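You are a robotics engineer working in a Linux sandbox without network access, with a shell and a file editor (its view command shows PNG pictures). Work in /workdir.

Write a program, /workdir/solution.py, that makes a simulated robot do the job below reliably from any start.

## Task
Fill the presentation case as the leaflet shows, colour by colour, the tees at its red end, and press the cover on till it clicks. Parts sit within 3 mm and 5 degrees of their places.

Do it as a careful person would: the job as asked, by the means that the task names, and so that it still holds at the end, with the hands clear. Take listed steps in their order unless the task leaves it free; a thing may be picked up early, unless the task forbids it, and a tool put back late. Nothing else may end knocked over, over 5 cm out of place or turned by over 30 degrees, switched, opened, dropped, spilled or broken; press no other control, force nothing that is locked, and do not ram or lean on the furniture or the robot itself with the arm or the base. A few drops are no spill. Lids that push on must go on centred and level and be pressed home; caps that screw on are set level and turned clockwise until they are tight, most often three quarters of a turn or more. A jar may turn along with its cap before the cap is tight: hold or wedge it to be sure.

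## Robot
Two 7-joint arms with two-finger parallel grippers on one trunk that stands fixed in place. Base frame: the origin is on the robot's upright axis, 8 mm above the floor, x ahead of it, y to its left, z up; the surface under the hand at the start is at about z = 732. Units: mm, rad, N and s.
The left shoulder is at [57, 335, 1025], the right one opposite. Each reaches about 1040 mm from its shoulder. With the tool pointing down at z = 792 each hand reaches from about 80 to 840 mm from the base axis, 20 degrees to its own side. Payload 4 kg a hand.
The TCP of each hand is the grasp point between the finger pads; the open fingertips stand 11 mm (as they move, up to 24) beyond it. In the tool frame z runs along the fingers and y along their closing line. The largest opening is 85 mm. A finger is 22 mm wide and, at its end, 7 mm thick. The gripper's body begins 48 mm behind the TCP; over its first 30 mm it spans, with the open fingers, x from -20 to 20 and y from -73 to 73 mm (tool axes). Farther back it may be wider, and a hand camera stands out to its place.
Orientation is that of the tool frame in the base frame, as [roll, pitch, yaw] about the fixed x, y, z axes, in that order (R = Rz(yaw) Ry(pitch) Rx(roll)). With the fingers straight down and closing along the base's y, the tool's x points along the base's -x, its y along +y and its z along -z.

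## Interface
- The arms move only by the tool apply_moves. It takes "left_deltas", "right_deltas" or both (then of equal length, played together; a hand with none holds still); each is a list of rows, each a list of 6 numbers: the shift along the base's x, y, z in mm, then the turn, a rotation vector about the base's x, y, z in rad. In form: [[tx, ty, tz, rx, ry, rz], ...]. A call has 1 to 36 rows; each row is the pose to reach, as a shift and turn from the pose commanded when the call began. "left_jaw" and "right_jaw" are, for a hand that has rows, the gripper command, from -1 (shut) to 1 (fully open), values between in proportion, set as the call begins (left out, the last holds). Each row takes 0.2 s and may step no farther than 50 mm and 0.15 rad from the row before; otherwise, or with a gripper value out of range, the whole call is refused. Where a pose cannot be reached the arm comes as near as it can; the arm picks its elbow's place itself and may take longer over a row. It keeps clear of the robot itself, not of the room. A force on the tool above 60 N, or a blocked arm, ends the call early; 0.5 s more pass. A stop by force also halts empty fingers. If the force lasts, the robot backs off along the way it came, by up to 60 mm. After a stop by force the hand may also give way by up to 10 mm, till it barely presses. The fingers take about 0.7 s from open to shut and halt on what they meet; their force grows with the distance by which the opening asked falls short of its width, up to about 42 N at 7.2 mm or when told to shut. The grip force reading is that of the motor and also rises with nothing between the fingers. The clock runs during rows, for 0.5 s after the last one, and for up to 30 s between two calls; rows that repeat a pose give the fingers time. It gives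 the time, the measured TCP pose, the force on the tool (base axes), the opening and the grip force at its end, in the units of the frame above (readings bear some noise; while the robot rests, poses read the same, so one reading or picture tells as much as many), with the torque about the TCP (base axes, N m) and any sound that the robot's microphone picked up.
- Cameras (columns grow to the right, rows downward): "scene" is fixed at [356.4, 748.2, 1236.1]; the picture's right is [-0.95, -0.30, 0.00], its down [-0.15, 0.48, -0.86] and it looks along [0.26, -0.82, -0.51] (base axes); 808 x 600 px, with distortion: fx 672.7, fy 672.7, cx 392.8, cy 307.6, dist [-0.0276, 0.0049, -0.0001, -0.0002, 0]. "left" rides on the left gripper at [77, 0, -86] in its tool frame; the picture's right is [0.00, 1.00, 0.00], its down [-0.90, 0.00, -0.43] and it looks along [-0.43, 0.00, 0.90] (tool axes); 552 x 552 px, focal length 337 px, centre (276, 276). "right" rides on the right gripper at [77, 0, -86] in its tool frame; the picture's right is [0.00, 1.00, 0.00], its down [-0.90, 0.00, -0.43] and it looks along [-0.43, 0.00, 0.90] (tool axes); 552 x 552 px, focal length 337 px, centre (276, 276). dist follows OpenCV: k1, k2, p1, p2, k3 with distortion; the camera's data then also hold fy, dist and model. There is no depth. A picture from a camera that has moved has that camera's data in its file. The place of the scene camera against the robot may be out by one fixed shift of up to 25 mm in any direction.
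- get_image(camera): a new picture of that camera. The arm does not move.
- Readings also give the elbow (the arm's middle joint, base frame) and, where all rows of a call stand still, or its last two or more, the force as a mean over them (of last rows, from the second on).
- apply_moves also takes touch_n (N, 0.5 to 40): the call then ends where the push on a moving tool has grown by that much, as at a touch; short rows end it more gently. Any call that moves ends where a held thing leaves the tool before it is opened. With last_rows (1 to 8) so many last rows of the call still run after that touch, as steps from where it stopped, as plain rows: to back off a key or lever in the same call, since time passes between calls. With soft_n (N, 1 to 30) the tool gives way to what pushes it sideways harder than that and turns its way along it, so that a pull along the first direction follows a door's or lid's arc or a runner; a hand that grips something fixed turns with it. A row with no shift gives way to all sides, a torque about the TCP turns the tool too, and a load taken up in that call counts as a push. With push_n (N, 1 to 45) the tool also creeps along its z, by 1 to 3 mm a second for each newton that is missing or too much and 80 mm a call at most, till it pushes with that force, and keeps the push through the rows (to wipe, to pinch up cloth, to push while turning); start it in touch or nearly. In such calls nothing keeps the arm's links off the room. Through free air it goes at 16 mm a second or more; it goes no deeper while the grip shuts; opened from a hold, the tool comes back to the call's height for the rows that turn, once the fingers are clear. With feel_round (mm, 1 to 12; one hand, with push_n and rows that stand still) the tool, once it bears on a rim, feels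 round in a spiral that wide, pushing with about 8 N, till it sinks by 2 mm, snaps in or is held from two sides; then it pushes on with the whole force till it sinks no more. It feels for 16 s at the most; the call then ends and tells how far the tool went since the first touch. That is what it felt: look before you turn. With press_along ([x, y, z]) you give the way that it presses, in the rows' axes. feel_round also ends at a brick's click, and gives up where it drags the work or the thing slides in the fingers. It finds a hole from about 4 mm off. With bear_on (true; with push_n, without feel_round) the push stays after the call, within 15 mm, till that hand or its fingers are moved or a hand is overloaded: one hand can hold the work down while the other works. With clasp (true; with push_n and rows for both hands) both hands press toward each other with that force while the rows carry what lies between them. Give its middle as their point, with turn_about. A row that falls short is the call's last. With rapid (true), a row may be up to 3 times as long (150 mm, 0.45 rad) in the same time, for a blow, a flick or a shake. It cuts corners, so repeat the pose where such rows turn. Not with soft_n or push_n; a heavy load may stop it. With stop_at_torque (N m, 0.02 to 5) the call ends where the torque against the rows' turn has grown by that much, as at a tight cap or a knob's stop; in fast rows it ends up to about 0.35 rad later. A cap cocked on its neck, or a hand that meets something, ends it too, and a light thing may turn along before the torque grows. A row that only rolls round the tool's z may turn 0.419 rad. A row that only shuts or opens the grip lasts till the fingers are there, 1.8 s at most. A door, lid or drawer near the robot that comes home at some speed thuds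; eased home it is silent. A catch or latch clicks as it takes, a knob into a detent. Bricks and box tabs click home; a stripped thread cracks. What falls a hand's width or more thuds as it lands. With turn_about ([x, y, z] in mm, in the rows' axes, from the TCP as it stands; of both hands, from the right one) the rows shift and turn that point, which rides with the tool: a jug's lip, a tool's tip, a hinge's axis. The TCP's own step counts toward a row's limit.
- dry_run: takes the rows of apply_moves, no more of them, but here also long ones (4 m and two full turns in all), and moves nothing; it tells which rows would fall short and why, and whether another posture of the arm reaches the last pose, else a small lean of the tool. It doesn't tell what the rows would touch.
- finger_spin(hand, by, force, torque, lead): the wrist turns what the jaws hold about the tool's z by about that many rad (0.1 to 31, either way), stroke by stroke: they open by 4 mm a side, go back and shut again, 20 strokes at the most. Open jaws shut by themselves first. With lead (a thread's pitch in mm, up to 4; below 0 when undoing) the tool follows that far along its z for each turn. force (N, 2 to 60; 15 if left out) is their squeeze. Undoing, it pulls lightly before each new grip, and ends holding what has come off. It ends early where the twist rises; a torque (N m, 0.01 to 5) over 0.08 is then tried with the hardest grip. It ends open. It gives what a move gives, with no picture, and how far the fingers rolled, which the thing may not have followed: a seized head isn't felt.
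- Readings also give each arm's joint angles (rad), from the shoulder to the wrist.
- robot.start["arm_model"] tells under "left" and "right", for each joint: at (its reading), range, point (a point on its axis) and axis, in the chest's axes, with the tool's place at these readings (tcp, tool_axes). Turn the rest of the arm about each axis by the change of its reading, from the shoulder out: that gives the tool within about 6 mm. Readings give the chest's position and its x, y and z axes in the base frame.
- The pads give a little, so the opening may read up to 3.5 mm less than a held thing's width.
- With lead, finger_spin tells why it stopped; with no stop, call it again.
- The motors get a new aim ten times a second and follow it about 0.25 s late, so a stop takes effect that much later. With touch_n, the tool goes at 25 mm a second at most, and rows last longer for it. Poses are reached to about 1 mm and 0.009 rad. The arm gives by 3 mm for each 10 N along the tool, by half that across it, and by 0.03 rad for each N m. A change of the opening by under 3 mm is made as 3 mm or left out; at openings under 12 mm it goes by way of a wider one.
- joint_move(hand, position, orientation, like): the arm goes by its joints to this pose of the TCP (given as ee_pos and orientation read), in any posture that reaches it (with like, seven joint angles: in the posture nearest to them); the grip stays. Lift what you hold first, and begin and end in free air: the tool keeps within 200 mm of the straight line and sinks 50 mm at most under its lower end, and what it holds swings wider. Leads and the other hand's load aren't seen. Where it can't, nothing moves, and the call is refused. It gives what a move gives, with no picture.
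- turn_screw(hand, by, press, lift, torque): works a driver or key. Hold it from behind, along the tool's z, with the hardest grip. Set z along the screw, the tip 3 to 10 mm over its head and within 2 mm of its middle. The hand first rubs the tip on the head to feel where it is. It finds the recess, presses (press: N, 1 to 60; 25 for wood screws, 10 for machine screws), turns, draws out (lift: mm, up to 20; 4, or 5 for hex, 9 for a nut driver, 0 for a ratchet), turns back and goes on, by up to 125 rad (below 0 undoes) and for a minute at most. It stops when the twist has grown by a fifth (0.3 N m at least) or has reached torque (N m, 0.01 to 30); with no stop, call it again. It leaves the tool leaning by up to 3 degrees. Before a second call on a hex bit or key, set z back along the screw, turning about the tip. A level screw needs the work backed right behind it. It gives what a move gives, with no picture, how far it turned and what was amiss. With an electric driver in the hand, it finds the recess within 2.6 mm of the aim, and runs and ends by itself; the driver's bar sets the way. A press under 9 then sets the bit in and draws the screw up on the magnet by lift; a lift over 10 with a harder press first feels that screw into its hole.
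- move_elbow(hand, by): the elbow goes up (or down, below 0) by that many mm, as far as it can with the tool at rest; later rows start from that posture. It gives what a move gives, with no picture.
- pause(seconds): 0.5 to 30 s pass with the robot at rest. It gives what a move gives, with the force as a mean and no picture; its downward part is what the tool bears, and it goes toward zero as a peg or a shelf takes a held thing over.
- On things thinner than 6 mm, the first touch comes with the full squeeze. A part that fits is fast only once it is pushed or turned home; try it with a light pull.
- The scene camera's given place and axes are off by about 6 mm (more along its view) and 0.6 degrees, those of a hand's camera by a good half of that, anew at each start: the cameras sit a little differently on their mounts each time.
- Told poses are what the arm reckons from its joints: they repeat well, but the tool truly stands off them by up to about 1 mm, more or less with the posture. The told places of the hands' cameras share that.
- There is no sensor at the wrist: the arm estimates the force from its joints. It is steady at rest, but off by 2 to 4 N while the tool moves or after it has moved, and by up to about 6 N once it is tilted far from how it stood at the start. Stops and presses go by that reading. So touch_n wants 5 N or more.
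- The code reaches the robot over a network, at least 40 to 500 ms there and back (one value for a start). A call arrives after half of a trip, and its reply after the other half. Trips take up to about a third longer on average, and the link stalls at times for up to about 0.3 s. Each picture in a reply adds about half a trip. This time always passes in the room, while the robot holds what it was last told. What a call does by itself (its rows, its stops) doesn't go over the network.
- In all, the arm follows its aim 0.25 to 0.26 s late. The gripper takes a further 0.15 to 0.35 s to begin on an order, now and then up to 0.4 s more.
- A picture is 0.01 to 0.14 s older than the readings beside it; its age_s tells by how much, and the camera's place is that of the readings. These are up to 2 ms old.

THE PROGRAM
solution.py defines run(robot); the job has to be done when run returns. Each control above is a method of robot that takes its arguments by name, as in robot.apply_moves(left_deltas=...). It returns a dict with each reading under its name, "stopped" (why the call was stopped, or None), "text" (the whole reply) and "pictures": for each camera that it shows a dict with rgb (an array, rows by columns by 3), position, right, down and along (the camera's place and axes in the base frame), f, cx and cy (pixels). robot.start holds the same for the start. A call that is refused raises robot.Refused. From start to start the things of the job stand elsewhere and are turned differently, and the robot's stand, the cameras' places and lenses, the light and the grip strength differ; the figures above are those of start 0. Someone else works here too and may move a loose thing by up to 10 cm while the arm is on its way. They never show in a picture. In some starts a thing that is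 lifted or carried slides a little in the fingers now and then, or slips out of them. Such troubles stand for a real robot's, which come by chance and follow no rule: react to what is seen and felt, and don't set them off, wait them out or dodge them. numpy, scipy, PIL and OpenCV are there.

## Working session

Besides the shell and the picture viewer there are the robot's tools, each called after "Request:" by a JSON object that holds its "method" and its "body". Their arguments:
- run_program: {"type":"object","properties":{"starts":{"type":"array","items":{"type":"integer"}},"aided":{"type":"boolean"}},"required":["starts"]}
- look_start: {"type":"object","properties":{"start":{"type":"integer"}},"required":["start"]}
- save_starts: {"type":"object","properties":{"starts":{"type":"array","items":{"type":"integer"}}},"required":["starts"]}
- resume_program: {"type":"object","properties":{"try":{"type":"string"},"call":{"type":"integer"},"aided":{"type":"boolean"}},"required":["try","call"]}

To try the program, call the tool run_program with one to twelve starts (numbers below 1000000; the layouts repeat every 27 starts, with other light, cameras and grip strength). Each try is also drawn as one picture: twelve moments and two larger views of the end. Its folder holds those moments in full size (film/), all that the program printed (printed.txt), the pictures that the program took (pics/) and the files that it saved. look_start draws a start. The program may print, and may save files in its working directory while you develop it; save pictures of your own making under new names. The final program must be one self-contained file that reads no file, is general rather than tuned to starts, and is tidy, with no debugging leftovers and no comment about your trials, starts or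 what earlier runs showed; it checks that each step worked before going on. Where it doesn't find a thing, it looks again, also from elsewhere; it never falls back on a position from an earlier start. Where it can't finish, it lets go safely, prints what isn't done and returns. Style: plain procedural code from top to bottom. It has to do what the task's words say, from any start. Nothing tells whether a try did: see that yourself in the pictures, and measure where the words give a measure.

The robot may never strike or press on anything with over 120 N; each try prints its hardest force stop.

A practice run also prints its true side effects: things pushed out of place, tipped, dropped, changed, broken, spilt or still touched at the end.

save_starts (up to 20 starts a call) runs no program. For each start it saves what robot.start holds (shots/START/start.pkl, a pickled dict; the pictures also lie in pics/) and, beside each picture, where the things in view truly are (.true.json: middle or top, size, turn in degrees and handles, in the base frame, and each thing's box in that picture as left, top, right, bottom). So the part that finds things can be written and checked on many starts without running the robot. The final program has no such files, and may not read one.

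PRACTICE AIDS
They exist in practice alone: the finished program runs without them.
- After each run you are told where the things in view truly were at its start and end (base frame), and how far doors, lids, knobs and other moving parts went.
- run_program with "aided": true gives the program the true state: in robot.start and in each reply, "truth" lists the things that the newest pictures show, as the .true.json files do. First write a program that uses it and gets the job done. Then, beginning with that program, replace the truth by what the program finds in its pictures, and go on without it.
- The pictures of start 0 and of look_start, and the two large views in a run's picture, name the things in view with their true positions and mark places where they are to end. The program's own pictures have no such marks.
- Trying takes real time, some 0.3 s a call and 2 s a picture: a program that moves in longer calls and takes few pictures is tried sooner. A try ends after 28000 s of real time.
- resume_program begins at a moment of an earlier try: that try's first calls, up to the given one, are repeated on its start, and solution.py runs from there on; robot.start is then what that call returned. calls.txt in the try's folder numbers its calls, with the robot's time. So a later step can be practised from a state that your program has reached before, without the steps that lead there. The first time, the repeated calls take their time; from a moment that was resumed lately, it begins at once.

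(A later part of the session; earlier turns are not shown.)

View /workdir/tmp/a.png

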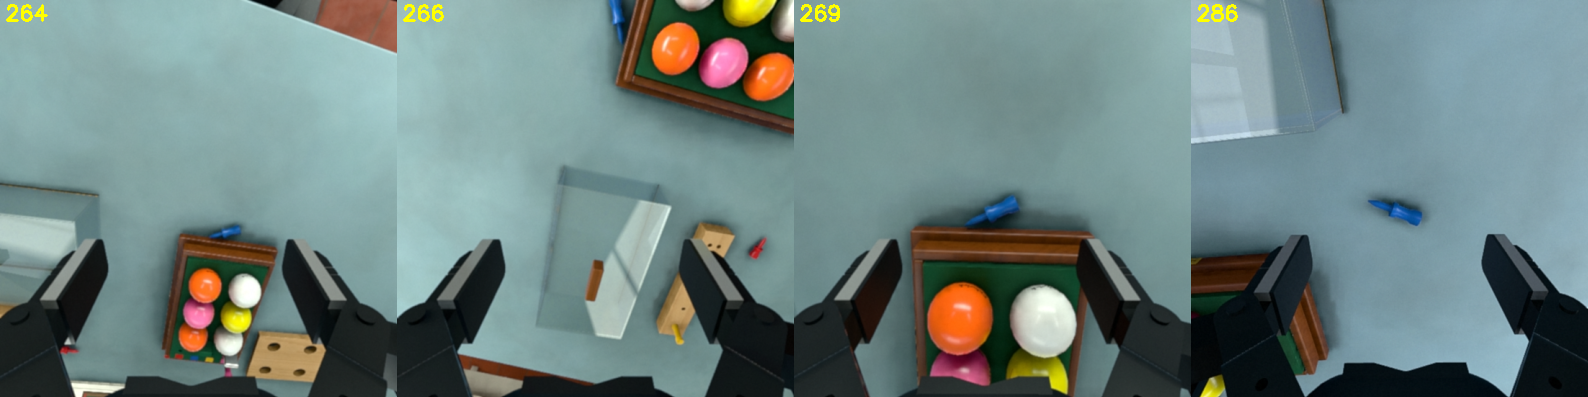

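Request:
{"method": "run_program", "body": {"starts": [224,225,226,5003,17311,40129,88888,123457,345601,567890,777001,999983]}}

```text
start 224: the program ran to its end; ended at 737 s after 318 calls; force stops 0; side effects: none; picture: runs/034_start224/film.png
truly, at the start (base frame, mm): presentation case middle [514.0, 0.0, 764.0], turned 167.0 degrees; green insert middle [490.0, 305.0, 770.0], turned -156.0 degrees; white lake ball middle [764.0, 211.0, 776.0], turned 66.0 degrees; yellow lake ball middle [707.0, 281.0, 776.0], turned 60.0 degrees; white lake ball middle [693.0, 154.0, 776.0], turned 71.0 degrees; orange lake ball middle [701.0, 218.0, 776.0], turned 66.0 degrees; pink lake ball middle [758.0, 147.0, 776.0], turned 61.0 degrees; orange lake ball middle [772.0, 274.0, 776.0], turned 71.0 degrees; pitch mark repairer middle [695.0, -97.0, 780.0], turned -87.0 degrees; red castle tee middle [642.0, -337.0, 755.0], turned 140.0 degrees; blue castle tee middle [601.0, -189.0, 755.0], turned -173.0 degrees; yellow castle tee middle [705.0, -275.0, 778.0], turned -87.0 degrees; pink castle tee middle [700.0, -187.0, 781.0], turned -87.0 degrees; clear cover middle [459.0, -281.0, 794.0], turned -116.0 degrees; tee block middle [700.0, -186.0, 761.0], turned -87.0 degrees; ball rest middle [733.0, 214.0, 753.0], turned -96.0 degrees
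truly, at the end (base frame, mm): presentation case middle [513.0, 0.0, 764.0], turned 167.0 degrees; green insert middle [513.0, 0.0, 782.0], turned 167.0 degrees; white lake ball middle [486.0, -22.0, 796.0], turned 12.0 degrees; yellow lake ball middle [535.0, -33.0, 796.0], turned 17.0 degrees; white lake ball middle [583.0, -44.0, 796.0], turned 49.0 degrees; orange lake ball middle [595.0, 9.0, 796.0], turned 34.0 degrees; pink lake ball middle [546.0, 20.0, 796.0], turned 79.0 degrees; orange lake ball middle [498.0, 31.0, 796.0], turned 39.0 degrees; pitch mark repairer middle [451.0, -25.0, 790.0], turned -13.0 degrees; red castle tee middle [440.0, 56.0, 782.0], turned 8.0 degrees; blue castle tee middle [434.0, 31.0, 785.0], turned 40.0 degrees; yellow castle tee middle [428.0, 6.0, 788.0], turned 48.0 degrees; pink castle tee middle [423.0, -20.0, 791.0], turned -42.0 degrees; clear cover middle [513.0, 0.0, 806.0], turned 167.0 degrees
Trying again: the right hand met something on its way down
The case is filled and its cover has clicked home.

start 225: the program ran to its end; ended at 675 s after 267 calls; force stops 0; side effects: none; picture: runs/034_start225/film.png
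truly, at the start (base frame, mm): presentation case middle [617.0, 39.0, 755.0], turned 171.0 degrees; green insert middle [460.0, 305.0, 760.0], turned -6.0 degrees; white lake ball middle [780.0, 305.0, 766.0], turned 62.0 degrees; yellow lake ball middle [729.0, 381.0, 766.0], turned 62.0 degrees; white lake ball middle [705.0, 253.0, 766.0], turned 61.0 degrees; orange lake ball middle [717.0, 317.0, 766.0], turned 62.0 degrees; pink lake ball middle [768.0, 241.0, 766.0], turned 63.0 degrees; orange lake ball middle [792.0, 369.0, 766.0], turned 60.0 degrees; pitch mark repairer middle [766.0, -100.0, 769.0], turned -110.0 degrees; red castle tee middle [723.0, -216.0, 762.0], turned -110.0 degrees; blue castle tee middle [751.0, -140.0, 765.0], turned -110.0 degrees; yellow castle tee middle [709.0, -255.0, 768.0], turned -110.0 degrees; pink castle tee middle [737.0, -178.0, 770.0], turned -110.0 degrees; clear cover middle [561.0, -233.0, 783.0], turned -86.0 degrees; ball rest middle [749.0, 311.0, 745.0], turned -100.0 degrees
truly, at the end (base frame, mm): presentation case middle [621.0, 39.0, 755.0], turned 171.0 degrees; green insert middle [622.0, 38.0, 771.0], turned 171.0 degrees; white lake ball middle [597.0, 16.0, 785.0], turned 22.0 degrees; yellow lake ball middle [643.0, 9.0, 785.0], turned 22.0 degrees; white lake ball middle [689.0, 2.0, 785.0], turned 51.0 degrees; orange lake ball middle [697.0, 51.0, 785.0], turned -148.0 degrees; pink lake ball middle [651.0, 58.0, 785.0], turned 75.0 degrees; orange lake ball middle [605.0, 66.0, 785.0], turned 50.0 degrees; pitch mark repairer middle [564.0, 12.0, 779.0], turned -9.0 degrees; red castle tee middle [551.0, 86.0, 771.0], turned -89.0 degrees; blue castle tee middle [547.0, 63.0, 774.0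], turned -71.0 degrees; yellow castle tee middle [543.0, 38.0, 777.0], turned -129.0 degrees; pink castle tee middle [539.0, 15.0, 780.0], turned -49.0 degrees; clear cover middle [621.0, 39.0, 794.0], turned -9.0 degrees
The case is filled and its cover has clicked home.

start 226: the program ran to its end; ended at 678 s after 298 calls; force stops 0; side effects: none; picture: runs/034_start226/film.png
truly, at the start (base frame, mm): presentation case middle [651.0, 60.0, 745.0], turned 96.0 degrees; green insert middle [395.0, 303.0, 751.0], turned 141.0 degrees; white lake ball middle [763.0, 319.0, 758.0], turned 82.0 degrees; yellow lake ball middle [690.0, 373.0, 758.0], turned 85.0 degrees; white lake ball middle [713.0, 244.0, 758.0], turned 78.0 degrees; orange lake ball middle [701.0, 308.0, 758.0], turned 82.0 degrees; pink lake ball middle [775.0, 255.0, 758.0], turned 83.0 degrees; orange lake ball middle [752.0, 384.0, 758.0], turned 81.0 degrees; pitch mark repairer middle [737.0, -121.0, 760.0], turned -88.0 degrees; red castle tee middle [793.0, -191.0, 736.0], turned -15.0 degrees; blue castle tee middle [774.0, -57.0, 736.0], turned -121.0 degrees; yellow castle tee middle [743.0, -294.0, 758.0], turned -88.0 degrees; pink castle tee middle [740.0, -208.0, 761.0], turned -88.0 degrees; clear cover middle [447.0, -182.0, 774.0], turned -72.0 degrees; ball rest middle [732.0, 314.0, 735.0], turned -80.0 degrees
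truly, at the end (base frame, mm): presentation case middle [651.0, 61.0, 745.0], turned 96.0 degrees; green insert middle [652.0, 60.0, 762.0], turned 96.0 degrees; white lake ball middle [624.0, 79.0, 776.0], turned 38.0 degrees; yellow lake ball middle [629.0, 31.0, 776.0], turned 42.0 degrees; white lake ball middle [633.0, -17.0, 776.0], turned 45.0 degrees; orange lake ball middle [686.0, -12.0, 776.0], turned 69.0 degrees; pink lake ball middle [681.0, 36.0, 776.0], turned 48.0 degrees; orange lake ball middle [676.0, 84.0, 776.0], turned 56.0 degrees; pitch mark repairer middle [611.0, 110.0, 770.0], turned -84.0 degrees; red castle tee middle [681.0, 145.0, 762.0], turned 96.0 degrees; blue castle tee middle [657.0, 143.0, 765.0], turned -15.0 degrees; yellow castle tee middle [632.0, 141.0, 768.0], turned -22.0 degrees; pink castle tee middle [607.0, 138.0, 771.0], turned -45.0 degrees; clear cover middle [651.0, 61.0, 786.0], turned -84.0 degrees
The case is filled and its cover has clicked home.

start 5003: the program ran to its end; ended at 672 s after 307 calls; force stops 0; side effects: none; picture: runs/034_start5003/film.png
truly, at the start (base frame, mm): presentation case middle [514.0, 0.0, 764.0], turned 167.0 degrees; green insert middle [490.0, 305.0, 770.0], turned -156.0 degrees; white lake ball middle [764.0, 211.0, 776.0], turned 66.0 degrees; yellow lake ball middle [707.0, 281.0, 776.0], turned 60.0 degrees; white lake ball middle [693.0, 154.0, 776.0], turned 71.0 degrees; orange lake ball middle [701.0, 218.0, 776.0], turned 66.0 degrees; pink lake ball middle [758.0, 147.0, 776.0], turned 61.0 degrees; orange lake ball middle [772.0, 274.0, 776.0], turned 71.0 degrees; pitch mark repairer middle [695.0, -97.0, 780.0], turned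 -87.0 degrees; red castle tee middle [642.0, -337.0, 755.0], turned 140.0 degrees; blue castle tee middle [601.0, -189.0, 755.0], turned -173.0 degrees; yellow castle tee middle [705.0, -275.0, 778.0], turned -87.0 degrees; pink castle tee middle [700.0, -187.0, 781.0], turned -87.0 degrees; clear cover middle [459.0, -281.0, 794.0], turned -116.0 degrees; tee block middle [700.0, -186.0, 761.0], turned -87.0 degrees
truly, at the end (base frame, mm): presentation case middle [516.0, 0.0, 764.0], turned 168.0 degrees; green insert middle [517.0, -1.0, 782.0], turned 168.0 degrees; white lake ball middle [490.0, -23.0, 796.0], turned 25.0 degrees; yellow lake ball middle [538.0, -33.0, 796.0], turned 18.0 degrees; white lake ball middle [587.0, -44.0, 796.0], turned 49.0 degrees; orange lake ball middle [599.0, 9.0, 796.0], turned 32.0 degrees; pink lake ball middle [550.0, 20.0, 796.0], turned 80.0 degrees; orange lake ball middle [501.0, 30.0, 796.0], turned 40.0 degrees; pitch mark repairer middle [454.0, -26.0, 790.0], turned -12.0 degrees; red castle tee middle [443.0, 55.0, 782.0], turned 9.0 degrees; blue castle tee middle [437.0, 30.0, 785.0], turned 77.0 degrees; yellow castle tee middle [432.0, 5.0, 788.0], turned 28.0 degrees; pink castle tee middle [427.0, -21.0, 791.0], turned -52.0 degrees; clear cover middle [516.0, 0.0, 806.0], turned -12.0 degrees
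The case is filled and its cover has clicked home.

start 17311: the program ran to its end; ended at 718 s after 307 calls; force stops 0; side effects: none; picture: runs/034_start17311/film.png
truly, at the start (base frame, mm): presentation case middle [521.0, -55.0, 761.0], turned -119.0 degrees; green insert middle [475.0, 174.0, 767.0], turned -7.0 degrees; white lake ball middle [786.0, 200.0, 774.0], turned 69.0 degrees; yellow lake ball middle [722.0, 271.0, 774.0], turned 70.0 degrees; white lake ball middle [715.0, 136.0, 774.0], turned 68.0 degrees; orange lake ball middle [719.0, 203.0, 774.0], turned 69.0 degrees; pink lake ball middle [782.0, 132.0, 774.0], turned 70.0 degrees; orange lake ball middle [789.0, 267.0, 774.0], turned 68.0 degrees; pitch mark repairer middle [720.0, -216.0, 777.0], turned -95.0 degrees; red castle tee middle [751.0, -303.0, 752.0], turned 7.0 degrees; blue castle tee middle [732.0, -155.0, 752.0], turned 0.0 degrees; yellow castle tee middle [706.0, -394.0, 775.0], turned -95.0 degrees; pink castle tee middle [713.0, -306.0, 778.0], turned -95.0 degrees; clear cover middle [541.0, -362.0, 792.0], turned -67.0 degrees; ball rest middle [752.0, 202.0, 751.0], turned -93.0 degrees; tee block middle [713.0, -305.0, 758.0], turned -95.0 degrees
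truly, at the end (base frame, mm): presentation case middle [523.0, -57.0, 761.0], turned -118.0 degrees; green insert middle [523.0, -58.0, 779.0], turned -118.0 degrees; white lake ball middle [537.0, -90.0, 794.0], turned 1.0 degrees; yellow lake ball middle [560.0, -46.0, 794.0], turned 31.0 degrees; white lake ball middle [584.0, -2.0, 794.0], turned 41.0 degrees; orange lake ball middle [536.0, 24.0, 794.0], turned -59.0 degrees; pink lake ball middle [513.0, -20.0, 794.0], turned 31.0 degrees; orange lake ball middle [489.0, -64.0, 794.0], turned 0.0 degrees; pitch mark repairer middle [530.0, -125.0, 787.0], turned -118.0 degrees; red castle tee middle [450.0, -113.0, 779.0], turned 61.0 degrees; blue castle tee middle [472.0, -125.0, 782.0], turned -54.0 degrees; yellow castle tee middle [494.0, -137.0, 785.0], turned -48.0 degrees; pink castle tee middle [517.0, -150.0, 788.0], turned -48.0 degrees; clear cover middle [523.0, -57.0, 804.0], turned 61.0 degrees
The case is filled and its cover has clicked home.

start 40129: the program ran to its end; ended at 857 s after 366 calls; force stops 0; side effects: none; picture: runs/034_start40129/film.png
truly, at the start (base frame, mm): presentation case middle [526.0, -9.0, 748.0], turned 158.0 degrees; green insert middle [438.0, 289.0, 754.0], turned 153.0 degrees; white lake ball middle [755.0, 314.0, 761.0], turned 83.0 degrees; yellow lake ball middle [677.0, 364.0, 761.0], turned 78.0 degrees; white lake ball middle [700.0, 239.0, 761.0], turned 88.0 degrees; orange lake ball middle [689.0, 302.0, 761.0], turned 83.0 degrees; pink lake ball middle [767.0, 252.0, 761.0], turned 83.0 degrees; orange lake ball middle [743.0, 377.0, 761.0], turned 83.0 degrees; pitch mark repairer middle [727.0, -174.0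, 764.0], turned -77.0 degrees; blue castle tee middle [876.0, -217.0, 739.0], turned 167.0 degrees; yellow castle tee middle [766.0, -345.0, 762.0], turned -77.0 degrees; pink castle tee middle [747.0, -261.0, 765.0], turned -77.0 degrees; clear cover middle [563.0, -292.0, 779.0], turned 55.0 degrees; ball rest middle [722.0, 308.0, 739.0], turned -79.0 degrees
truly, at the end (base frame, mm): presentation case middle [528.0, -9.0, 748.0], turned 159.0 degrees; green insert middle [528.0, -10.0, 766.0], turned 159.0 degrees; white lake ball middle [498.0, -27.0, 781.0], turned 13.0 degrees; yellow lake ball middle [544.0, -45.0, 781.0], turned 38.0 degrees; white lake ball middle [590.0, -63.0, 781.0], turned 37.0 degrees; orange lake ball middle [610.0, -13.0, 781.0], turned 42.0 degrees; pink lake ball middle [564.0, 5.0, 781.0], turned 71.0 degrees; orange lake ball middle [518.0, 22.0, 781.0], turned 43.0 degrees; pitch mark repairer middle [464.0, -25.0, 774.0], turned -21.0 degrees; red castle tee middle [465.0, 56.0, 766.0], turned -41.0 degrees; blue castle tee middle [457.0, 32.0, 769.0], turned 141.0 degrees; yellow castle tee middle [446.0, 8.0, 772.0], turned 58.0 degrees; pink castle tee middle [437.0, -16.0, 775.0], turned -20.0 degrees; clear cover middle [528.0, -9.0, 791.0], turned 159.0 degrees
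Trying again: the insert didn't go home
Trying again: the fingers missed the insert
The case is filled and its cover has clicked home.

start 88888: the program ran to its end; ended at 778 s after 327 calls; force stops 0; side effects: none; picture: runs/034_start88888/film.png
truly, at the start (base frame, mm): presentation case middle [521.0, -55.0, 761.0], turned -119.0 degrees; green insert middle [475.0, 174.0, 767.0], turned -7.0 degrees; white lake ball middle [786.0, 200.0, 774.0], turned 69.0 degrees; yellow lake ball middle [722.0, 271.0, 774.0], turned 70.0 degrees; white lake ball middle [715.0, 136.0, 774.0], turned 68.0 degrees; orange lake ball middle [719.0, 203.0, 774.0], turned 69.0 degrees; pink lake ball middle [782.0, 132.0, 774.0], turned 70.0 degrees; orange lake ball middle [789.0, 267.0, 774.0], turned 68.0 degrees; pitch mark repairer middle [720.0, -216.0, 777.0], turned -95.0 degrees; red castle tee middle [751.0, -303.0, 752.0], turned 7.0 degrees; blue castle tee middle [732.0, -155.0, 752.0], turned 0.0 degrees; yellow castle tee middle [706.0, -394.0, 775.0], turned -95.0 degrees; pink castle tee middle [713.0, -306.0, 778.0], turned -95.0 degrees; clear cover middle [541.0, -362.0, 792.0], turned -67.0 degrees; tee block middle [713.0, -305.0, 758.0], turned -95.0 degrees
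truly, at the end (base frame, mm): presentation case middle [521.0, -56.0, 761.0], turned -119.0 degrees; green insert middle [522.0, -56.0, 779.0], turned -119.0 degrees; white lake ball middle [535.0, -88.0, 794.0], turned 80.0 degrees; yellow lake ball middle [559.0, -44.0, 794.0], turned 21.0 degrees; white lake ball middle [583.0, -1.0, 794.0], turned 50.0 degrees; orange lake ball middle [536.0, 25.0, 794.0], turned 10.0 degrees; pink lake ball middle [512.0, -18.0, 794.0], turned 32.0 degrees; orange lake ball middle [488.0, -62.0, 794.0], turned 0.0 degrees; pitch mark repairer middle [528.0, -123.0, 787.0], turned -119.0 degrees; red castle tee middle [448.0, -110.0, 779.0], turned 51.0 degrees; blue castle tee middle [470.0, -124.0, 782.0], turned 152.0 degrees; yellow castle tee middle [492.0, -135.0, 785.0], turned -49.0 degrees; pink castle tee middle [516.0, -148.0, 788.0], turned -48.0 degrees; clear cover middle [521.0, -56.0, 804.0], turned -119.0 degrees
Trying again: the insert has left the fingers
The case is filled and its cover has clicked home.

start 123457: the program ran to its end; ended at 702 s after 297 calls; force stops 0; side effects: none; picture: runs/034_start123457/film.png
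truly, at the start (base frame, mm): presentation case middle [525.0, -66.0, 752.0], turned -75.0 degrees; green insert middle [710.0, 6.0, 758.0], turned -91.0 degrees; white lake ball middle [697.0, 250.0, 765.0], turned 41.0 degrees; yellow lake ball middle [674.0, 339.0, 765.0], turned 37.0 degrees; white lake ball middle [608.0, 229.0, 765.0], turned 45.0 degrees; orange lake ball middle [640.0, 284.0, 765.0], turned 41.0 degrees; pink lake ball middle [663.0, 195.0, 765.0], turned 41.0 degrees; orange lake ball middle [730.0, 304.0, 765.0], turned 41.0 degrees; pitch mark repairer middle [753.0, -243.0, 768.0], turned -92.0 degrees; red castle tee middle [708.0, -230.0, 743.0], turned 168.0 degrees; blue castle tee middle [814.0, -127.0, 743.0], turned 142.0 degrees; yellow castle tee middle [748.0, -415.0, 766.0], turned -92.0 degrees; pink castle tee middle [751.0, -330.0, 769.0], turned -92.0 degrees; clear cover middle [542.0, -319.0, 782.0], turned 163.0 degrees; tee block middle [751.0, -330.0, 749.0], turned -92.0 degrees
truly, at the end (base frame, mm): presentation case middle [525.0, -66.0, 752.0], turned -75.0 degrees; green insert middle [525.0, -65.0, 770.0], turned -75.0 degrees; white lake ball middle [556.0, -79.0, 784.0], turned 14.0 degrees; yellow lake ball middle [544.0, -32.0, 784.0], turned 3.0 degrees; white lake ball middle [531.0, 14.0, 784.0], turned 29.0 degrees; orange lake ball middle [481.0, 1.0, 784.0], turned 4.0 degrees; pink lake ball middle [493.0, -46.0, 784.0], turned -15.0 degrees; orange lake ball middle [506.0, -92.0, 784.0], turned -114.0 degrees; pitch mark repairer middle [575.0, -108.0, 777.0], turned -75.0 degrees; red castle tee middle [509.0, -153.0, 770.0], turned 104.0 degrees; blue castle tee middle [533.0, -146.0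, 772.0], turned 13.0 degrees; yellow castle tee middle [558.0, -141.0, 775.0], turned 15.0 degrees; pink castle tee middle [583.0, -134.0, 778.0], turned -25.0 degrees; clear cover middle [525.0, -66.0, 793.0], turned 105.0 degrees; ball rest middle [669.0, 267.0, 743.0], turned -121.0 degrees
The case is filled and its cover has clicked home.

start 345601: the program ran to its end; ended at 644 s after 297 calls; force stops 0; side effects: none; picture: runs/034_start345601/film.png
truly, at the start (base frame, mm): presentation case middle [462.0, -91.0, 764.0], turned 155.0 degrees; green insert middle [420.0, 186.0, 770.0], turned -40.0 degrees; white lake ball middle [766.0, 217.0, 776.0], turned 85.0 degrees; yellow lake ball middle [687.0, 265.0, 776.0], turned 81.0 degrees; white lake ball middle [716.0, 139.0, 776.0], turned 90.0 degrees; orange lake ball middle [702.0, 202.0, 776.0], turned 85.0 degrees; pink lake ball middle [780.0, 153.0, 776.0], turned 80.0 degrees; orange lake ball middle [751.0, 280.0, 776.0], turned 90.0 degrees; pitch mark repairer middle [762.0, -224.0, 780.0], turned -101.0 degrees; red castle tee middle [603.0, -265.0, 755.0], turned 23.0 degrees; blue castle tee middle [658.0, -260.0, 755.0], turned 141.0 degrees; yellow castle tee middle [730.0, -397.0, 778.0], turned -101.0 degrees; pink castle tee middle [745.0, -311.0, 781.0], turned -101.0 degrees; clear cover middle [388.0, -339.0, 794.0], turned 157.0 degrees; tee block middle [745.0, -311.0, 761.0], turned -101.0 degrees
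truly, at the end (base frame, mm): presentation case middle [463.0, -91.0, 764.0], turned 155.0 degrees; green insert middle [463.0, -92.0, 782.0], turned 155.0 degrees; white lake ball middle [432.0, -107.0, 796.0], turned 20.0 degrees; yellow lake ball middle [477.0, -128.0, 796.0], turned 46.0 degrees; white lake ball middle [522.0, -149.0, 796.0], turned 35.0 degrees; orange lake ball middle [544.0, -100.0, 796.0], turned -150.0 degrees; pink lake ball middle [500.0, -80.0, 796.0], turned 87.0 degrees; orange lake ball middle [455.0, -59.0, 796.0], turned 57.0 degrees; pitch mark repairer middle [398.0, -102.0, 790.0], turned 155.0 degrees; red castle tee middle [404.0, -23.0, 782.0], turned -4.0 degrees; blue castle tee middle [394.0, -45.0, 785.0], turned 66.0 degrees; yellow castle tee middle [382.0, -68.0, 788.0], turned -127.0 degrees; pink castle tee middle [372.0, -92.0, 791.0], turned -45.0 degrees; clear cover middle [463.0, -91.0, 806.0], turned 155.0 degrees
The case is filled and its cover has clicked home.

start 567890: the program ran to its end; ended at 717 s after 307 calls; force stops 0; side effects: none; picture: runs/034_start567890/film.png
truly, at the start (base frame, mm): presentation case middle [607.0, -114.0, 747.0], turned 179.0 degrees; green insert middle [421.0, 189.0, 753.0], turned -54.0 degrees; white lake ball middle [729.0, 221.0, 760.0], turned 77.0 degrees; yellow lake ball middle [661.0, 281.0, 760.0], turned 82.0 degrees; white lake ball middle [673.0, 149.0, 760.0], turned 72.0 degrees; orange lake ball middle [667.0, 215.0, 760.0], turned 77.0 degrees; pink lake ball middle [735.0, 155.0, 760.0], turned 79.0 degrees; orange lake ball middle [723.0, 286.0, 760.0], turned 76.0 degrees; pitch mark repairer middle [743.0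, -223.0, 763.0], turned -87.0 degrees; red castle tee middle [784.0, -281.0, 739.0], turned 175.0 degrees; blue castle tee middle [623.0, -253.0, 739.0], turned -2.0 degrees; yellow castle tee middle [753.0, -390.0, 761.0], turned -87.0 degrees; pink castle tee middle [748.0, -307.0, 763.0], turned -87.0 degrees; clear cover middle [568.0, -422.0, 776.0], turned -108.0 degrees; tee block middle [748.0, -307.0, 745.0], turned -87.0 degrees; ball rest middle [698.0, 218.0, 738.0], turned -85.0 degrees
truly, at the end (base frame, mm): presentation case middle [607.0, -113.0, 747.0], turned 180.0 degrees; green insert middle [608.0, -114.0, 764.0], turned 180.0 degrees; white lake ball middle [588.0, -139.0, 778.0], turned 26.0 degrees; yellow lake ball middle [634.0, -139.0, 778.0], turned -179.0 degrees; white lake ball middle [681.0, -140.0, 778.0], turned 63.0 degrees; orange lake ball middle [682.0, -89.0, 778.0], turned 157.0 degrees; pink lake ball middle [635.0, -89.0, 778.0], turned 99.0 degrees; orange lake ball middle [588.0, -89.0, 778.0], turned 135.0 degrees; pitch mark repairer middle [556.0, -150.0, 772.0], turned 0.0 degrees; red castle tee middle [530.0, -78.0, 764.0], turned 10.0 degrees; blue castle tee middle [529.0, -101.0, 767.0], turned 91.0 degrees; yellow castle tee middle [530.0, -126.0, 770.0], turned -102.0 degrees; pink castle tee middle [530.0, -150.0, 773.0], turned 40.0 degrees; clear cover middle [607.0, -113.0, 788.0], turned 0.0 degrees
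The case is filled and its cover has clicked home.

start 777001: the program ran to its end; ended at 711 s after 307 calls; force stops 0; side effects: none; picture: runs/034_start777001/film.png
truly, at the start (base frame, mm): presentation case middle [621.0, -42.0, 751.0], turned 16.0 degrees; green insert middle [503.0, 168.0, 757.0], turned 158.0 degrees; white lake ball middle [774.0, 242.0, 764.0], turned 73.0 degrees; yellow lake ball middle [709.0, 309.0, 764.0], turned 74.0 degrees; white lake ball middle [712.0, 174.0, 764.0], turned 73.0 degrees; orange lake ball middle [711.0, 241.0, 764.0], turned 73.0 degrees; pink lake ball middle [775.0, 175.0, 764.0], turned 73.0 degrees; orange lake ball middle [772.0, 310.0, 764.0], turned 74.0 degrees; pitch mark repairer middle [746.0, -229.0, 767.0], turned -84.0 degrees; red castle tee middle [834.0, -283.0, 742.0], turned 163.0 degrees; blue castle tee middle [809.0, -189.0, 742.0], turned -61.0 degrees; yellow castle tee middle [766.0, -402.0, 765.0], turned -84.0 degrees; pink castle tee middle [756.0, -316.0, 768.0], turned -84.0 degrees; clear cover middle [503.0, -314.0, 781.0], turned 9.0 degrees; ball rest middle [742.0, 242.0, 741.0], turned -89.0 degrees
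truly, at the end (base frame, mm): presentation case middle [622.0, -42.0, 751.0], turned 16.0 degrees; green insert middle [623.0, -41.0, 769.0], turned 16.0 degrees; white lake ball middle [637.0, -10.0, 783.0], turned 100.0 degrees; yellow lake ball middle [589.0, -23.0, 783.0], turned 31.0 degrees; white lake ball middle [542.0, -37.0, 783.0], turned -21.0 degrees; orange lake ball middle [557.0, -88.0, 783.0], turned 70.0 degrees; pink lake ball middle [604.0, -74.0, 783.0], turned 38.0 degrees; orange lake ball middle [651.0, -61.0, 783.0], turned -61.0 degrees; pitch mark repairer middle [666.0, 10.0, 776.0], turned 16.0 degrees; red castle tee middle [713.0, -56.0, 769.0], turned 24.0 degrees; blue castle tee middle [707.0, -31.0, 771.0], turned -80.0 degrees; yellow castle tee middle [698.0, -6.0, 774.0], turned -64.0 degrees; pink castle tee middle [692.0, 18.0, 777.0], turned -34.0 degrees; clear cover middle [622.0, -42.0, 793.0], turned 16.0 degrees
Trying again: the cover didn't go home
The case is filled and its cover has clicked home.

start 999983: the program ran to its end; ended at 749 s after 326 calls; force stops 0; side effects: none; picture: runs/034_start999983/film.png
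truly, at the start (base frame, mm): presentation case middle [549.0, 48.0, 762.0], turned 112.0 degrees; green insert middle [578.0, 342.0, 768.0], turned -100.0 degrees; white lake ball middle [775.0, 343.0, 774.0], turned 73.0 degrees; yellow lake ball middle [706.0, 405.0, 774.0], turned 69.0 degrees; white lake ball middle [708.0, 279.0, 774.0], turned 77.0 degrees; orange lake ball middle [708.0, 342.0, 774.0], turned 73.0 degrees; pink lake ball middle [775.0, 280.0, 774.0], turned 81.0 degrees; orange lake ball middle [773.0, 406.0, 774.0], turned 64.0 degrees; pitch mark repairer middle [819.0, -5.0, 777.0], turned -101.0 degrees; red castle tee middle [647.0, -276.0, 754.0], turned 176.0 degrees; blue castle tee middle [701.0, -58.0, 754.0], turned 5.0 degrees; yellow castle tee middle [789.0, -168.0, 775.0], turned -101.0 degrees; pink castle tee middle [804.0, -87.0, 778.0], turned -101.0 degrees; clear cover middle [523.0, -229.0, 791.0], turned 79.0 degrees; ball rest middle [741.0, 343.0, 753.0], turned -89.0 degrees
truly, at the end (base frame, mm): presentation case middle [548.0, 48.0, 762.0], turned 112.0 degrees; green insert middle [549.0, 48.0, 779.0], turned 112.0 degrees; white lake ball middle [518.0, 58.0, 793.0], turned 46.0 degrees; yellow lake ball middle [536.0, 14.0, 793.0], turned 21.0 degrees; white lake ball middle [554.0, -29.0, 793.0], turned 50.0 degrees; orange lake ball middle [565.0, 77.0, 793.0], turned 45.0 degrees; pink lake ball middle [583.0, 33.0, 793.0], turned 2.0 degrees; orange lake ball middle [600.0, -10.0, 793.0], turned 25.0 degrees; pitch mark repairer middle [497.0, 82.0, 787.0], turned -67.0 degrees; red castle tee middle [554.0, 134.0, 779.0], turned 102.0 degrees; blue castle tee middle [531.0, 125.0, 782.0],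 turned -17.0 degrees; yellow castle tee middle [508.0, 115.0, 785.0], turned -38.0 degrees; pink castle tee middle [487.0, 107.0, 788.0], turned -147.0 degrees; clear cover middle [548.0, 48.0, 802.0], turned 112.0 degrees
Trying again: the insert has left the fingers
Trying again: the red tee has left the fingers
Trying again: the cover has left the fingers
The case is filled and its cover has clicked home.
```

```bash
cd /workdir && cat > tmp/m34.py <<'EOF'
import numpy as np
D={
224:[(513,0,764,167),(513,0,782,167),(486,-22,796),(535,-33,796),(583,-44,796),(595,9,796),(546,20,796),(498,31,796),(451,-25,790,-13),(440,56,782),(434,31,785),(428,6,788),(423,-20,791),(513,0,806,167)],
225:[(621,39,755,171),(622,38,771,171),(597,16,785),(643,9,785),(689,2,785),(697,51,785),(651,58,785),(605,66,785),(564,12,779,-9),(551,86,771),(547,63,774),(543,38,777),(539,15,780),(621,39,794,-9)],
226:[(651,61,745,96),(652,60,762,96),(624,79,776),(629,31,776),(633,-17,776),(686,-12,776),(681,36,776),(676,84,776),(611,110,770,-84),(681,145,762),(657,143,765),(632,141,768),(607,138,771),(651,61,786,-84)],
5003:[(516,0,764,168),(517,-1,782,168),(490,-23,796),(538,-33,796),(587,-44,796),(599,9,796),(550,20,796),(501,30,796),(454,-26,790,-12),(443,55,782),(437,30,785),(432,5,788),(427,-21,791),(516,0,806,-12)],
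17311:[(523,-57,761,-118),(523,-58,779,-118),(537,-90,794),(560,-46,794),(584,-2,794),(536,24,794),(513,-20,794),(489,-64,794),(530,-125,787,-118),(450,-113,779),(472,-125,782),(494,-137,785),(517,-150,788),(523,-57,804,61)],
40129:[(528,-9,748,159),(528,-10,766,159),(498,-27,781),(544,-45,781),(590,-63,781),(610,-13,781),(564,5,781),(518,22,781),(464,-25,774,-21),(465,56,766),(457,32,769),(446,8,772),(437,-16,775),(528,-9,791,159)],
88888:[(521,-56,761,-119),(522,-56,779,-119),(535,-88,794),(559,-44,794),(583,-1,794),(536,25,794),(512,-18,794),(488,-62,794),(528,-123,787,-119),(448,-110,779),(470,-124,782),(492,-135,785),(516,-148,788),(521,-56,804,-119)],
123457:[(525,-66,752,-75),(525,-65,770,-75),(556,-79,784),(544,-32,784),(531,14,784),(481,1,784),(493,-46,784),(506,-92,784),(575,-108,777,-75),(509,-153,770),(533,-146,772),(558,-141,775),(583,-134,778),(525,-66,793,105)],
345601:[(463,-91,764,155),(463,-92,782,155),(432,-107,796),(477,-128,796),(522,-149,796),(544,-100,796),(500,-80,796),(455,-59,796),(398,-102,790,155),(404,-23,782),(394,-45,785),(382,-68,788),(372,-92,791),(463,-91,806,155)],
567890:[(607,-113,747,180),(608,-114,764,180),(588,-139,778),(634,-139,778),(681,-140,778),(682,-89,778),(635,-89,778),(588,-89,778),(556,-150,772,0),(530,-78,764),(529,-101,767),(530,-126,770),(530,-150,773),(607,-113,788,0)],
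777001:[(622,-42,751,16),(623,-41,769,16),(637,-10,783),(589,-23,783),(542,-37,783),(557,-88,783),(604,-74,783),(651,-61,783),(666,10,776,16),(713,-56,769),(707,-31,771),(698,-6,774),(692,18,777),(622,-42,793,16)],
999983:[(548,48,762,112),(549,48,779,112),(518,58,793),(536,14,793),(554,-29,793),(600,-10,793),(583,33,793),(565,77,793),(497,82,787,-67),(554,134,779),(531,125,782),(508,115,785),(487,107,788),(548,48,802,112)],
}
exec(open('tmp/m32.py').read().split('}\n',1)[1])
EOF
python3 tmp/m34.py
grep -H "Trying\|Giving\|Could not\|No joint" runs/03[124]_*/printed.txt | sed 's/.*start//; s/\/printed.txt//' 
echo; grep -l "clicked home" runs/03[124]_*/printed.txt | wc -l; md5sum solution.py runs/034_start224/solution.py; grep -n "open(\|pickle\|truth\|note(" solution.py
python3 - <<'EOF'
from PIL import Image, ImageDraw
import glob
ds=sorted(glob.glob('/workdir/runs/031_*'))+sorted(glob.glob('/workdir/runs/034_*'))
M=Image.new('RGB',(6*330,4*245))
for i,d in enumerate(ds):
    im=Image.open(sorted(glob.glob(d+'/film/*'))[11]).convert('RGB').resize((330,245)); ImageDraw.Draw(im).text((3,3),d.split('start')[1],fill='yellow')
    M.paste(im,((i%6)*330,(i//6)*245))
M.save('/workdir/tmp/end034.png')
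EOF
```

```text
224 scale 0.998 max off 1.1 yaw ins/rep/cover 0.0 0.0 0.0 z/k [18.  32.1 26.1 18.  21.1 24.1 27.1 42.1]
225 scale 0.924 max off 1.7 yaw ins/rep/cover 0.0 0.0 0.0 z/k [17.3 32.5 26.  17.3 20.6 23.8 27.1 42.2]
226 scale 0.964 max off 2.3 yaw ins/rep/cover 0.0 0.0 0.0 z/k [17.6 32.1 25.9 17.6 20.7 23.9 27.  42.5]
5003 scale 0.996 max off 1.8 yaw ins/rep/cover 0.0 0.0 0.0 z/k [18.1 32.1 26.1 18.1 21.1 24.1 27.1 42.2]
17311 scale 0.999 max off 1.3 yaw ins/rep/cover 0.0 0.0 -1.0 z/k [18. 33. 26. 18. 21. 24. 27. 43.]
40129 scale 0.983 max off 1.7 yaw ins/rep/cover 0.0 0.0 0.0 z/k [18.3 33.6 26.4 18.3 21.4 24.4 27.5 43.7]
88888 scale 0.995 max off 1.6 yaw ins/rep/cover 0.0 0.0 0.0 z/k [18.1 33.2 26.1 18.1 21.1 24.1 27.1 43.2]
123457 scale 0.963 max off 1.6 yaw ins/rep/cover 0.0 0.0 0.0 z/k [18.7 33.2 26.  18.7 20.8 23.9 27.  42.6]
345601 scale 0.984 max off 1.8 yaw ins/rep/cover 0.0 0.0 0.0 z/k [18.3 32.5 26.4 18.3 21.3 24.4 27.4 42.7]
567890 scale 0.931 max off 2.7 yaw ins/rep/cover 0.0 0.0 0.0 z/k [18.3 33.3 26.9 18.3 21.5 24.7 27.9 44.1]
777001 scale 0.989 max off 2.0 yaw ins/rep/cover 0.0 0.0 0.0 z/k [18.2 32.4 25.3 18.2 20.2 23.3 26.3 42.5]
999983 scale 0.928 max off 2.2 yaw ins/rep/cover 0.0 1.0 0.0 z/k [18.3 33.4 26.9 18.3 21.6 24.8 28.  43.1]
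200:Trying again: the fingers missed the blue tee
201:Trying again: the insert has left the fingers
203:Trying again: the pink tee didn't go home
203:Trying again: the cover has left the fingers
203:Trying again: the cover is not where it was
205:Trying again: the fingers missed the blue tee
206:Trying again: the red tee has left the fingers
206:Trying again: the red tee has left the fingers
207:Trying again: the fingers missed the red tee
208:Trying again: the cover is not where it was
210:Trying again: the fingers missed the insert
210:Trying again: the blue tee has left the fingers
211:Trying again: the blue tee has left the fingers
218:Trying again: the cover is not where it was
219:Trying again: the insert didn't go home
219:Trying again: the insert is not where it was
222:Trying again: the blue tee is not where it was
223:Trying again: the blue tee is not where it was
224:Trying again: the right hand met something on its way down
40129:Trying again: the insert didn't go home
40129:Trying again: the fingers missed the insert
777001:Trying again: the cover didn't go home
88888:Trying again: the insert has left the fingers
999983:Trying again: the insert has left the fingers
999983:Trying again: the red tee has left the fingers
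999983:Trying again: the cover has left the fingers

36
fe30044dc5c25b650501ff1e3ef192a1  solution.py
fe30044dc5c25b650501ff1e3ef192a1  runs/034_start224/solution.py
```

View /workdir/tmp/end034.png

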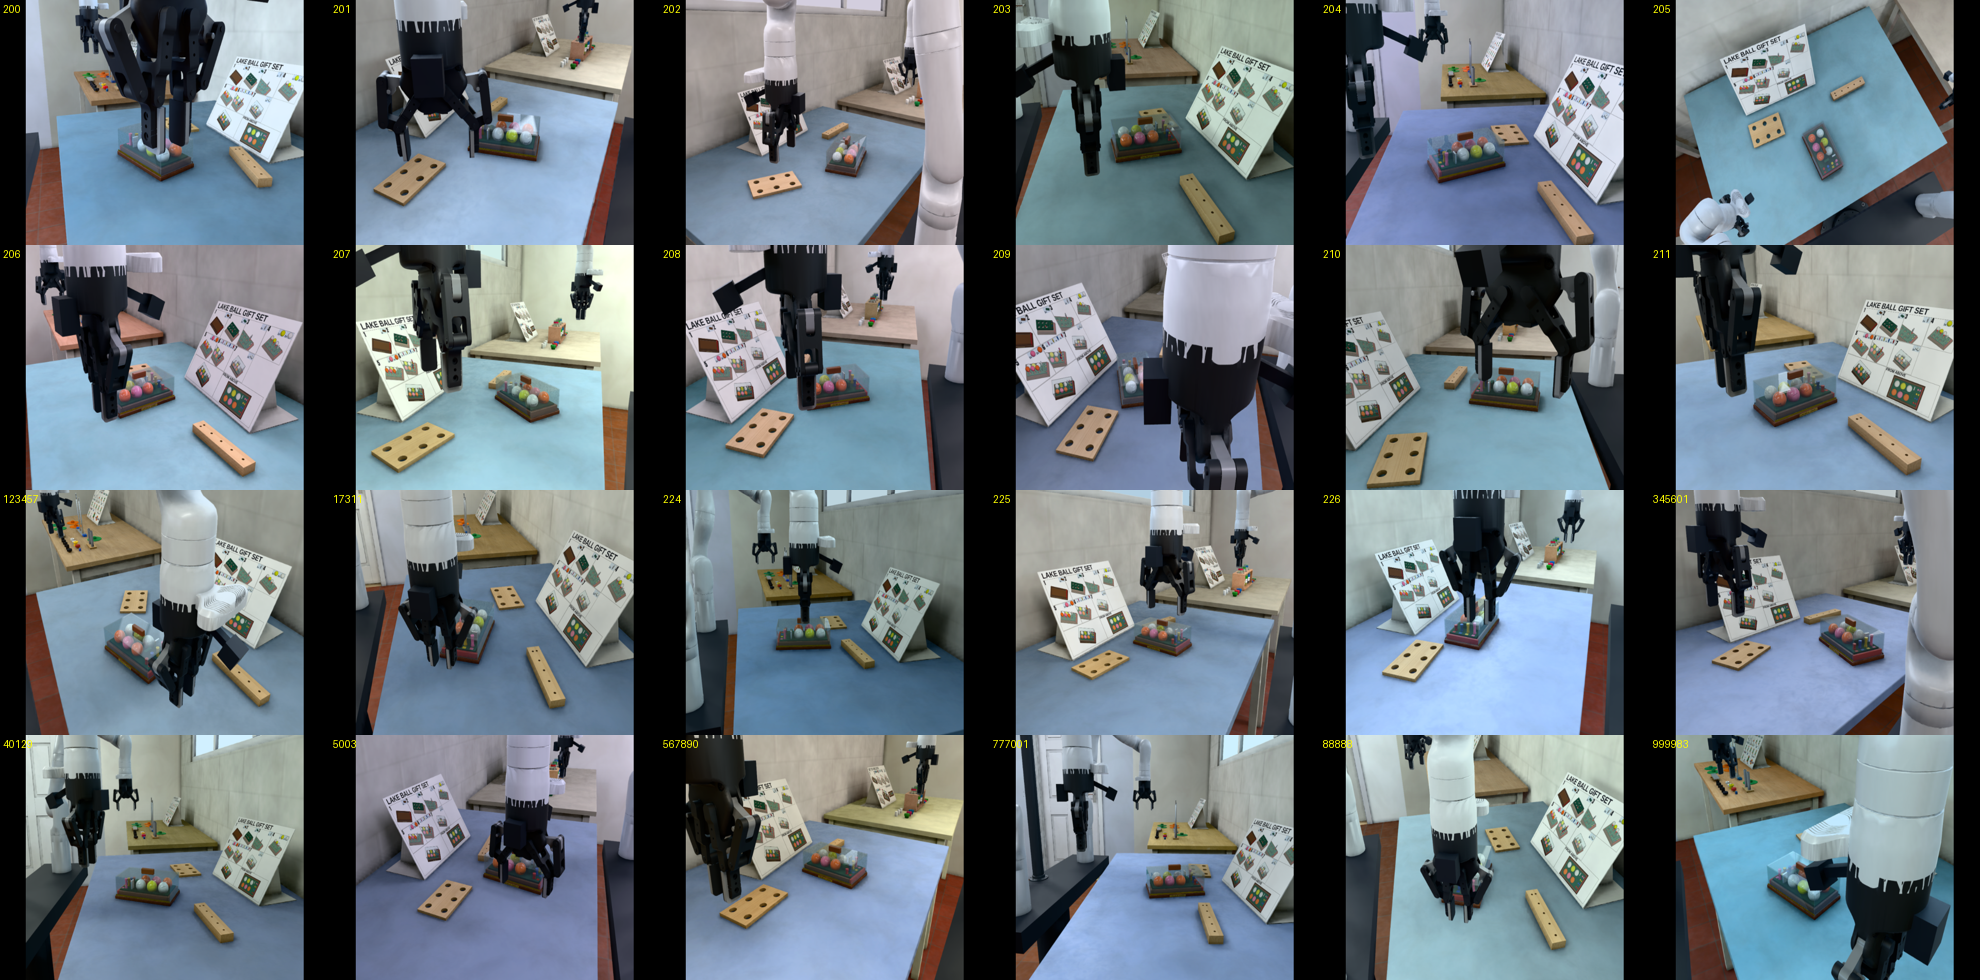

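View /workdir/runs/034_start224/film.png

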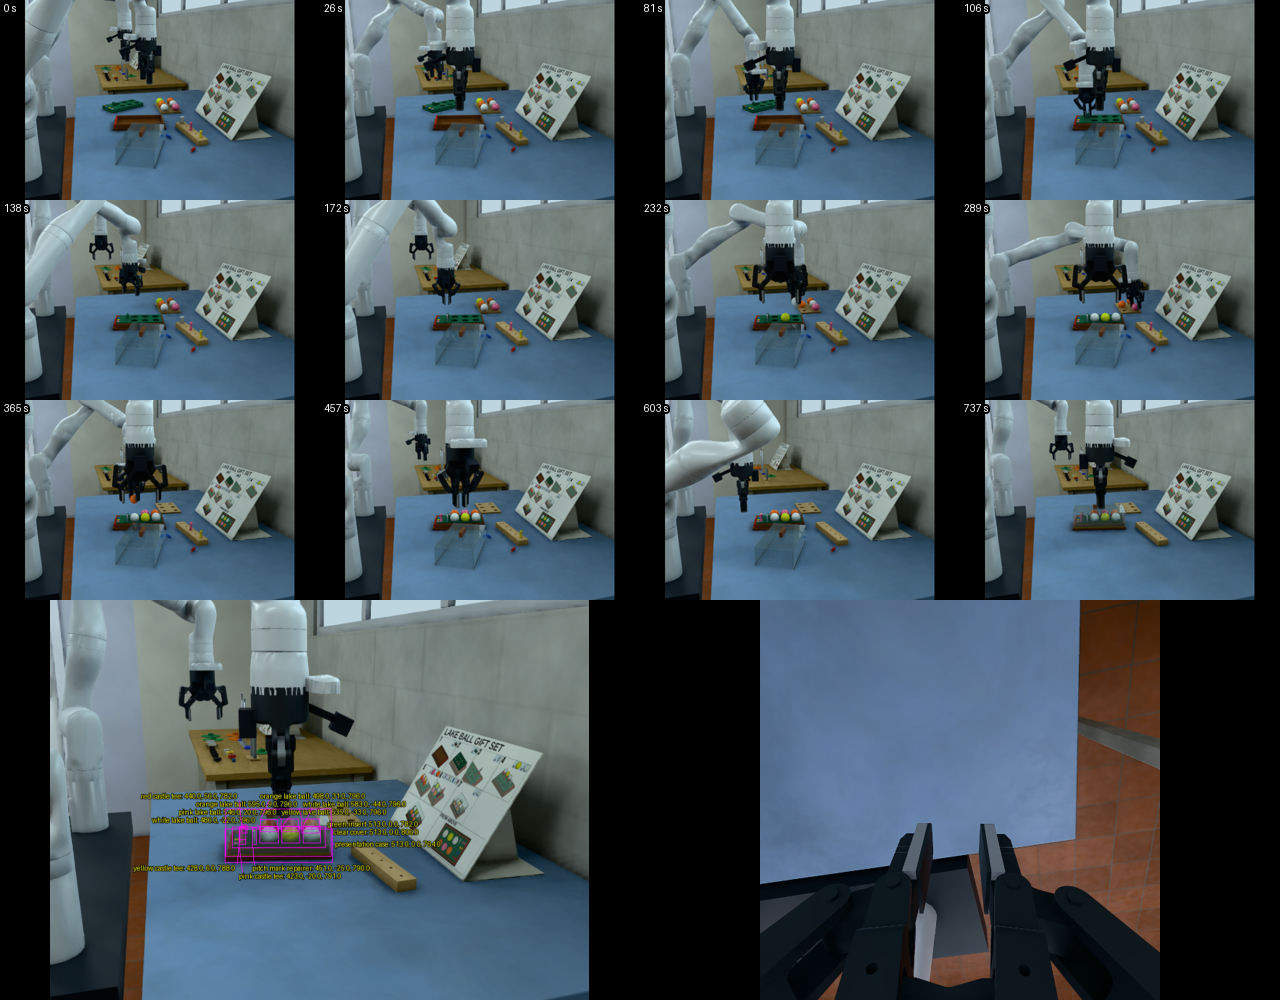

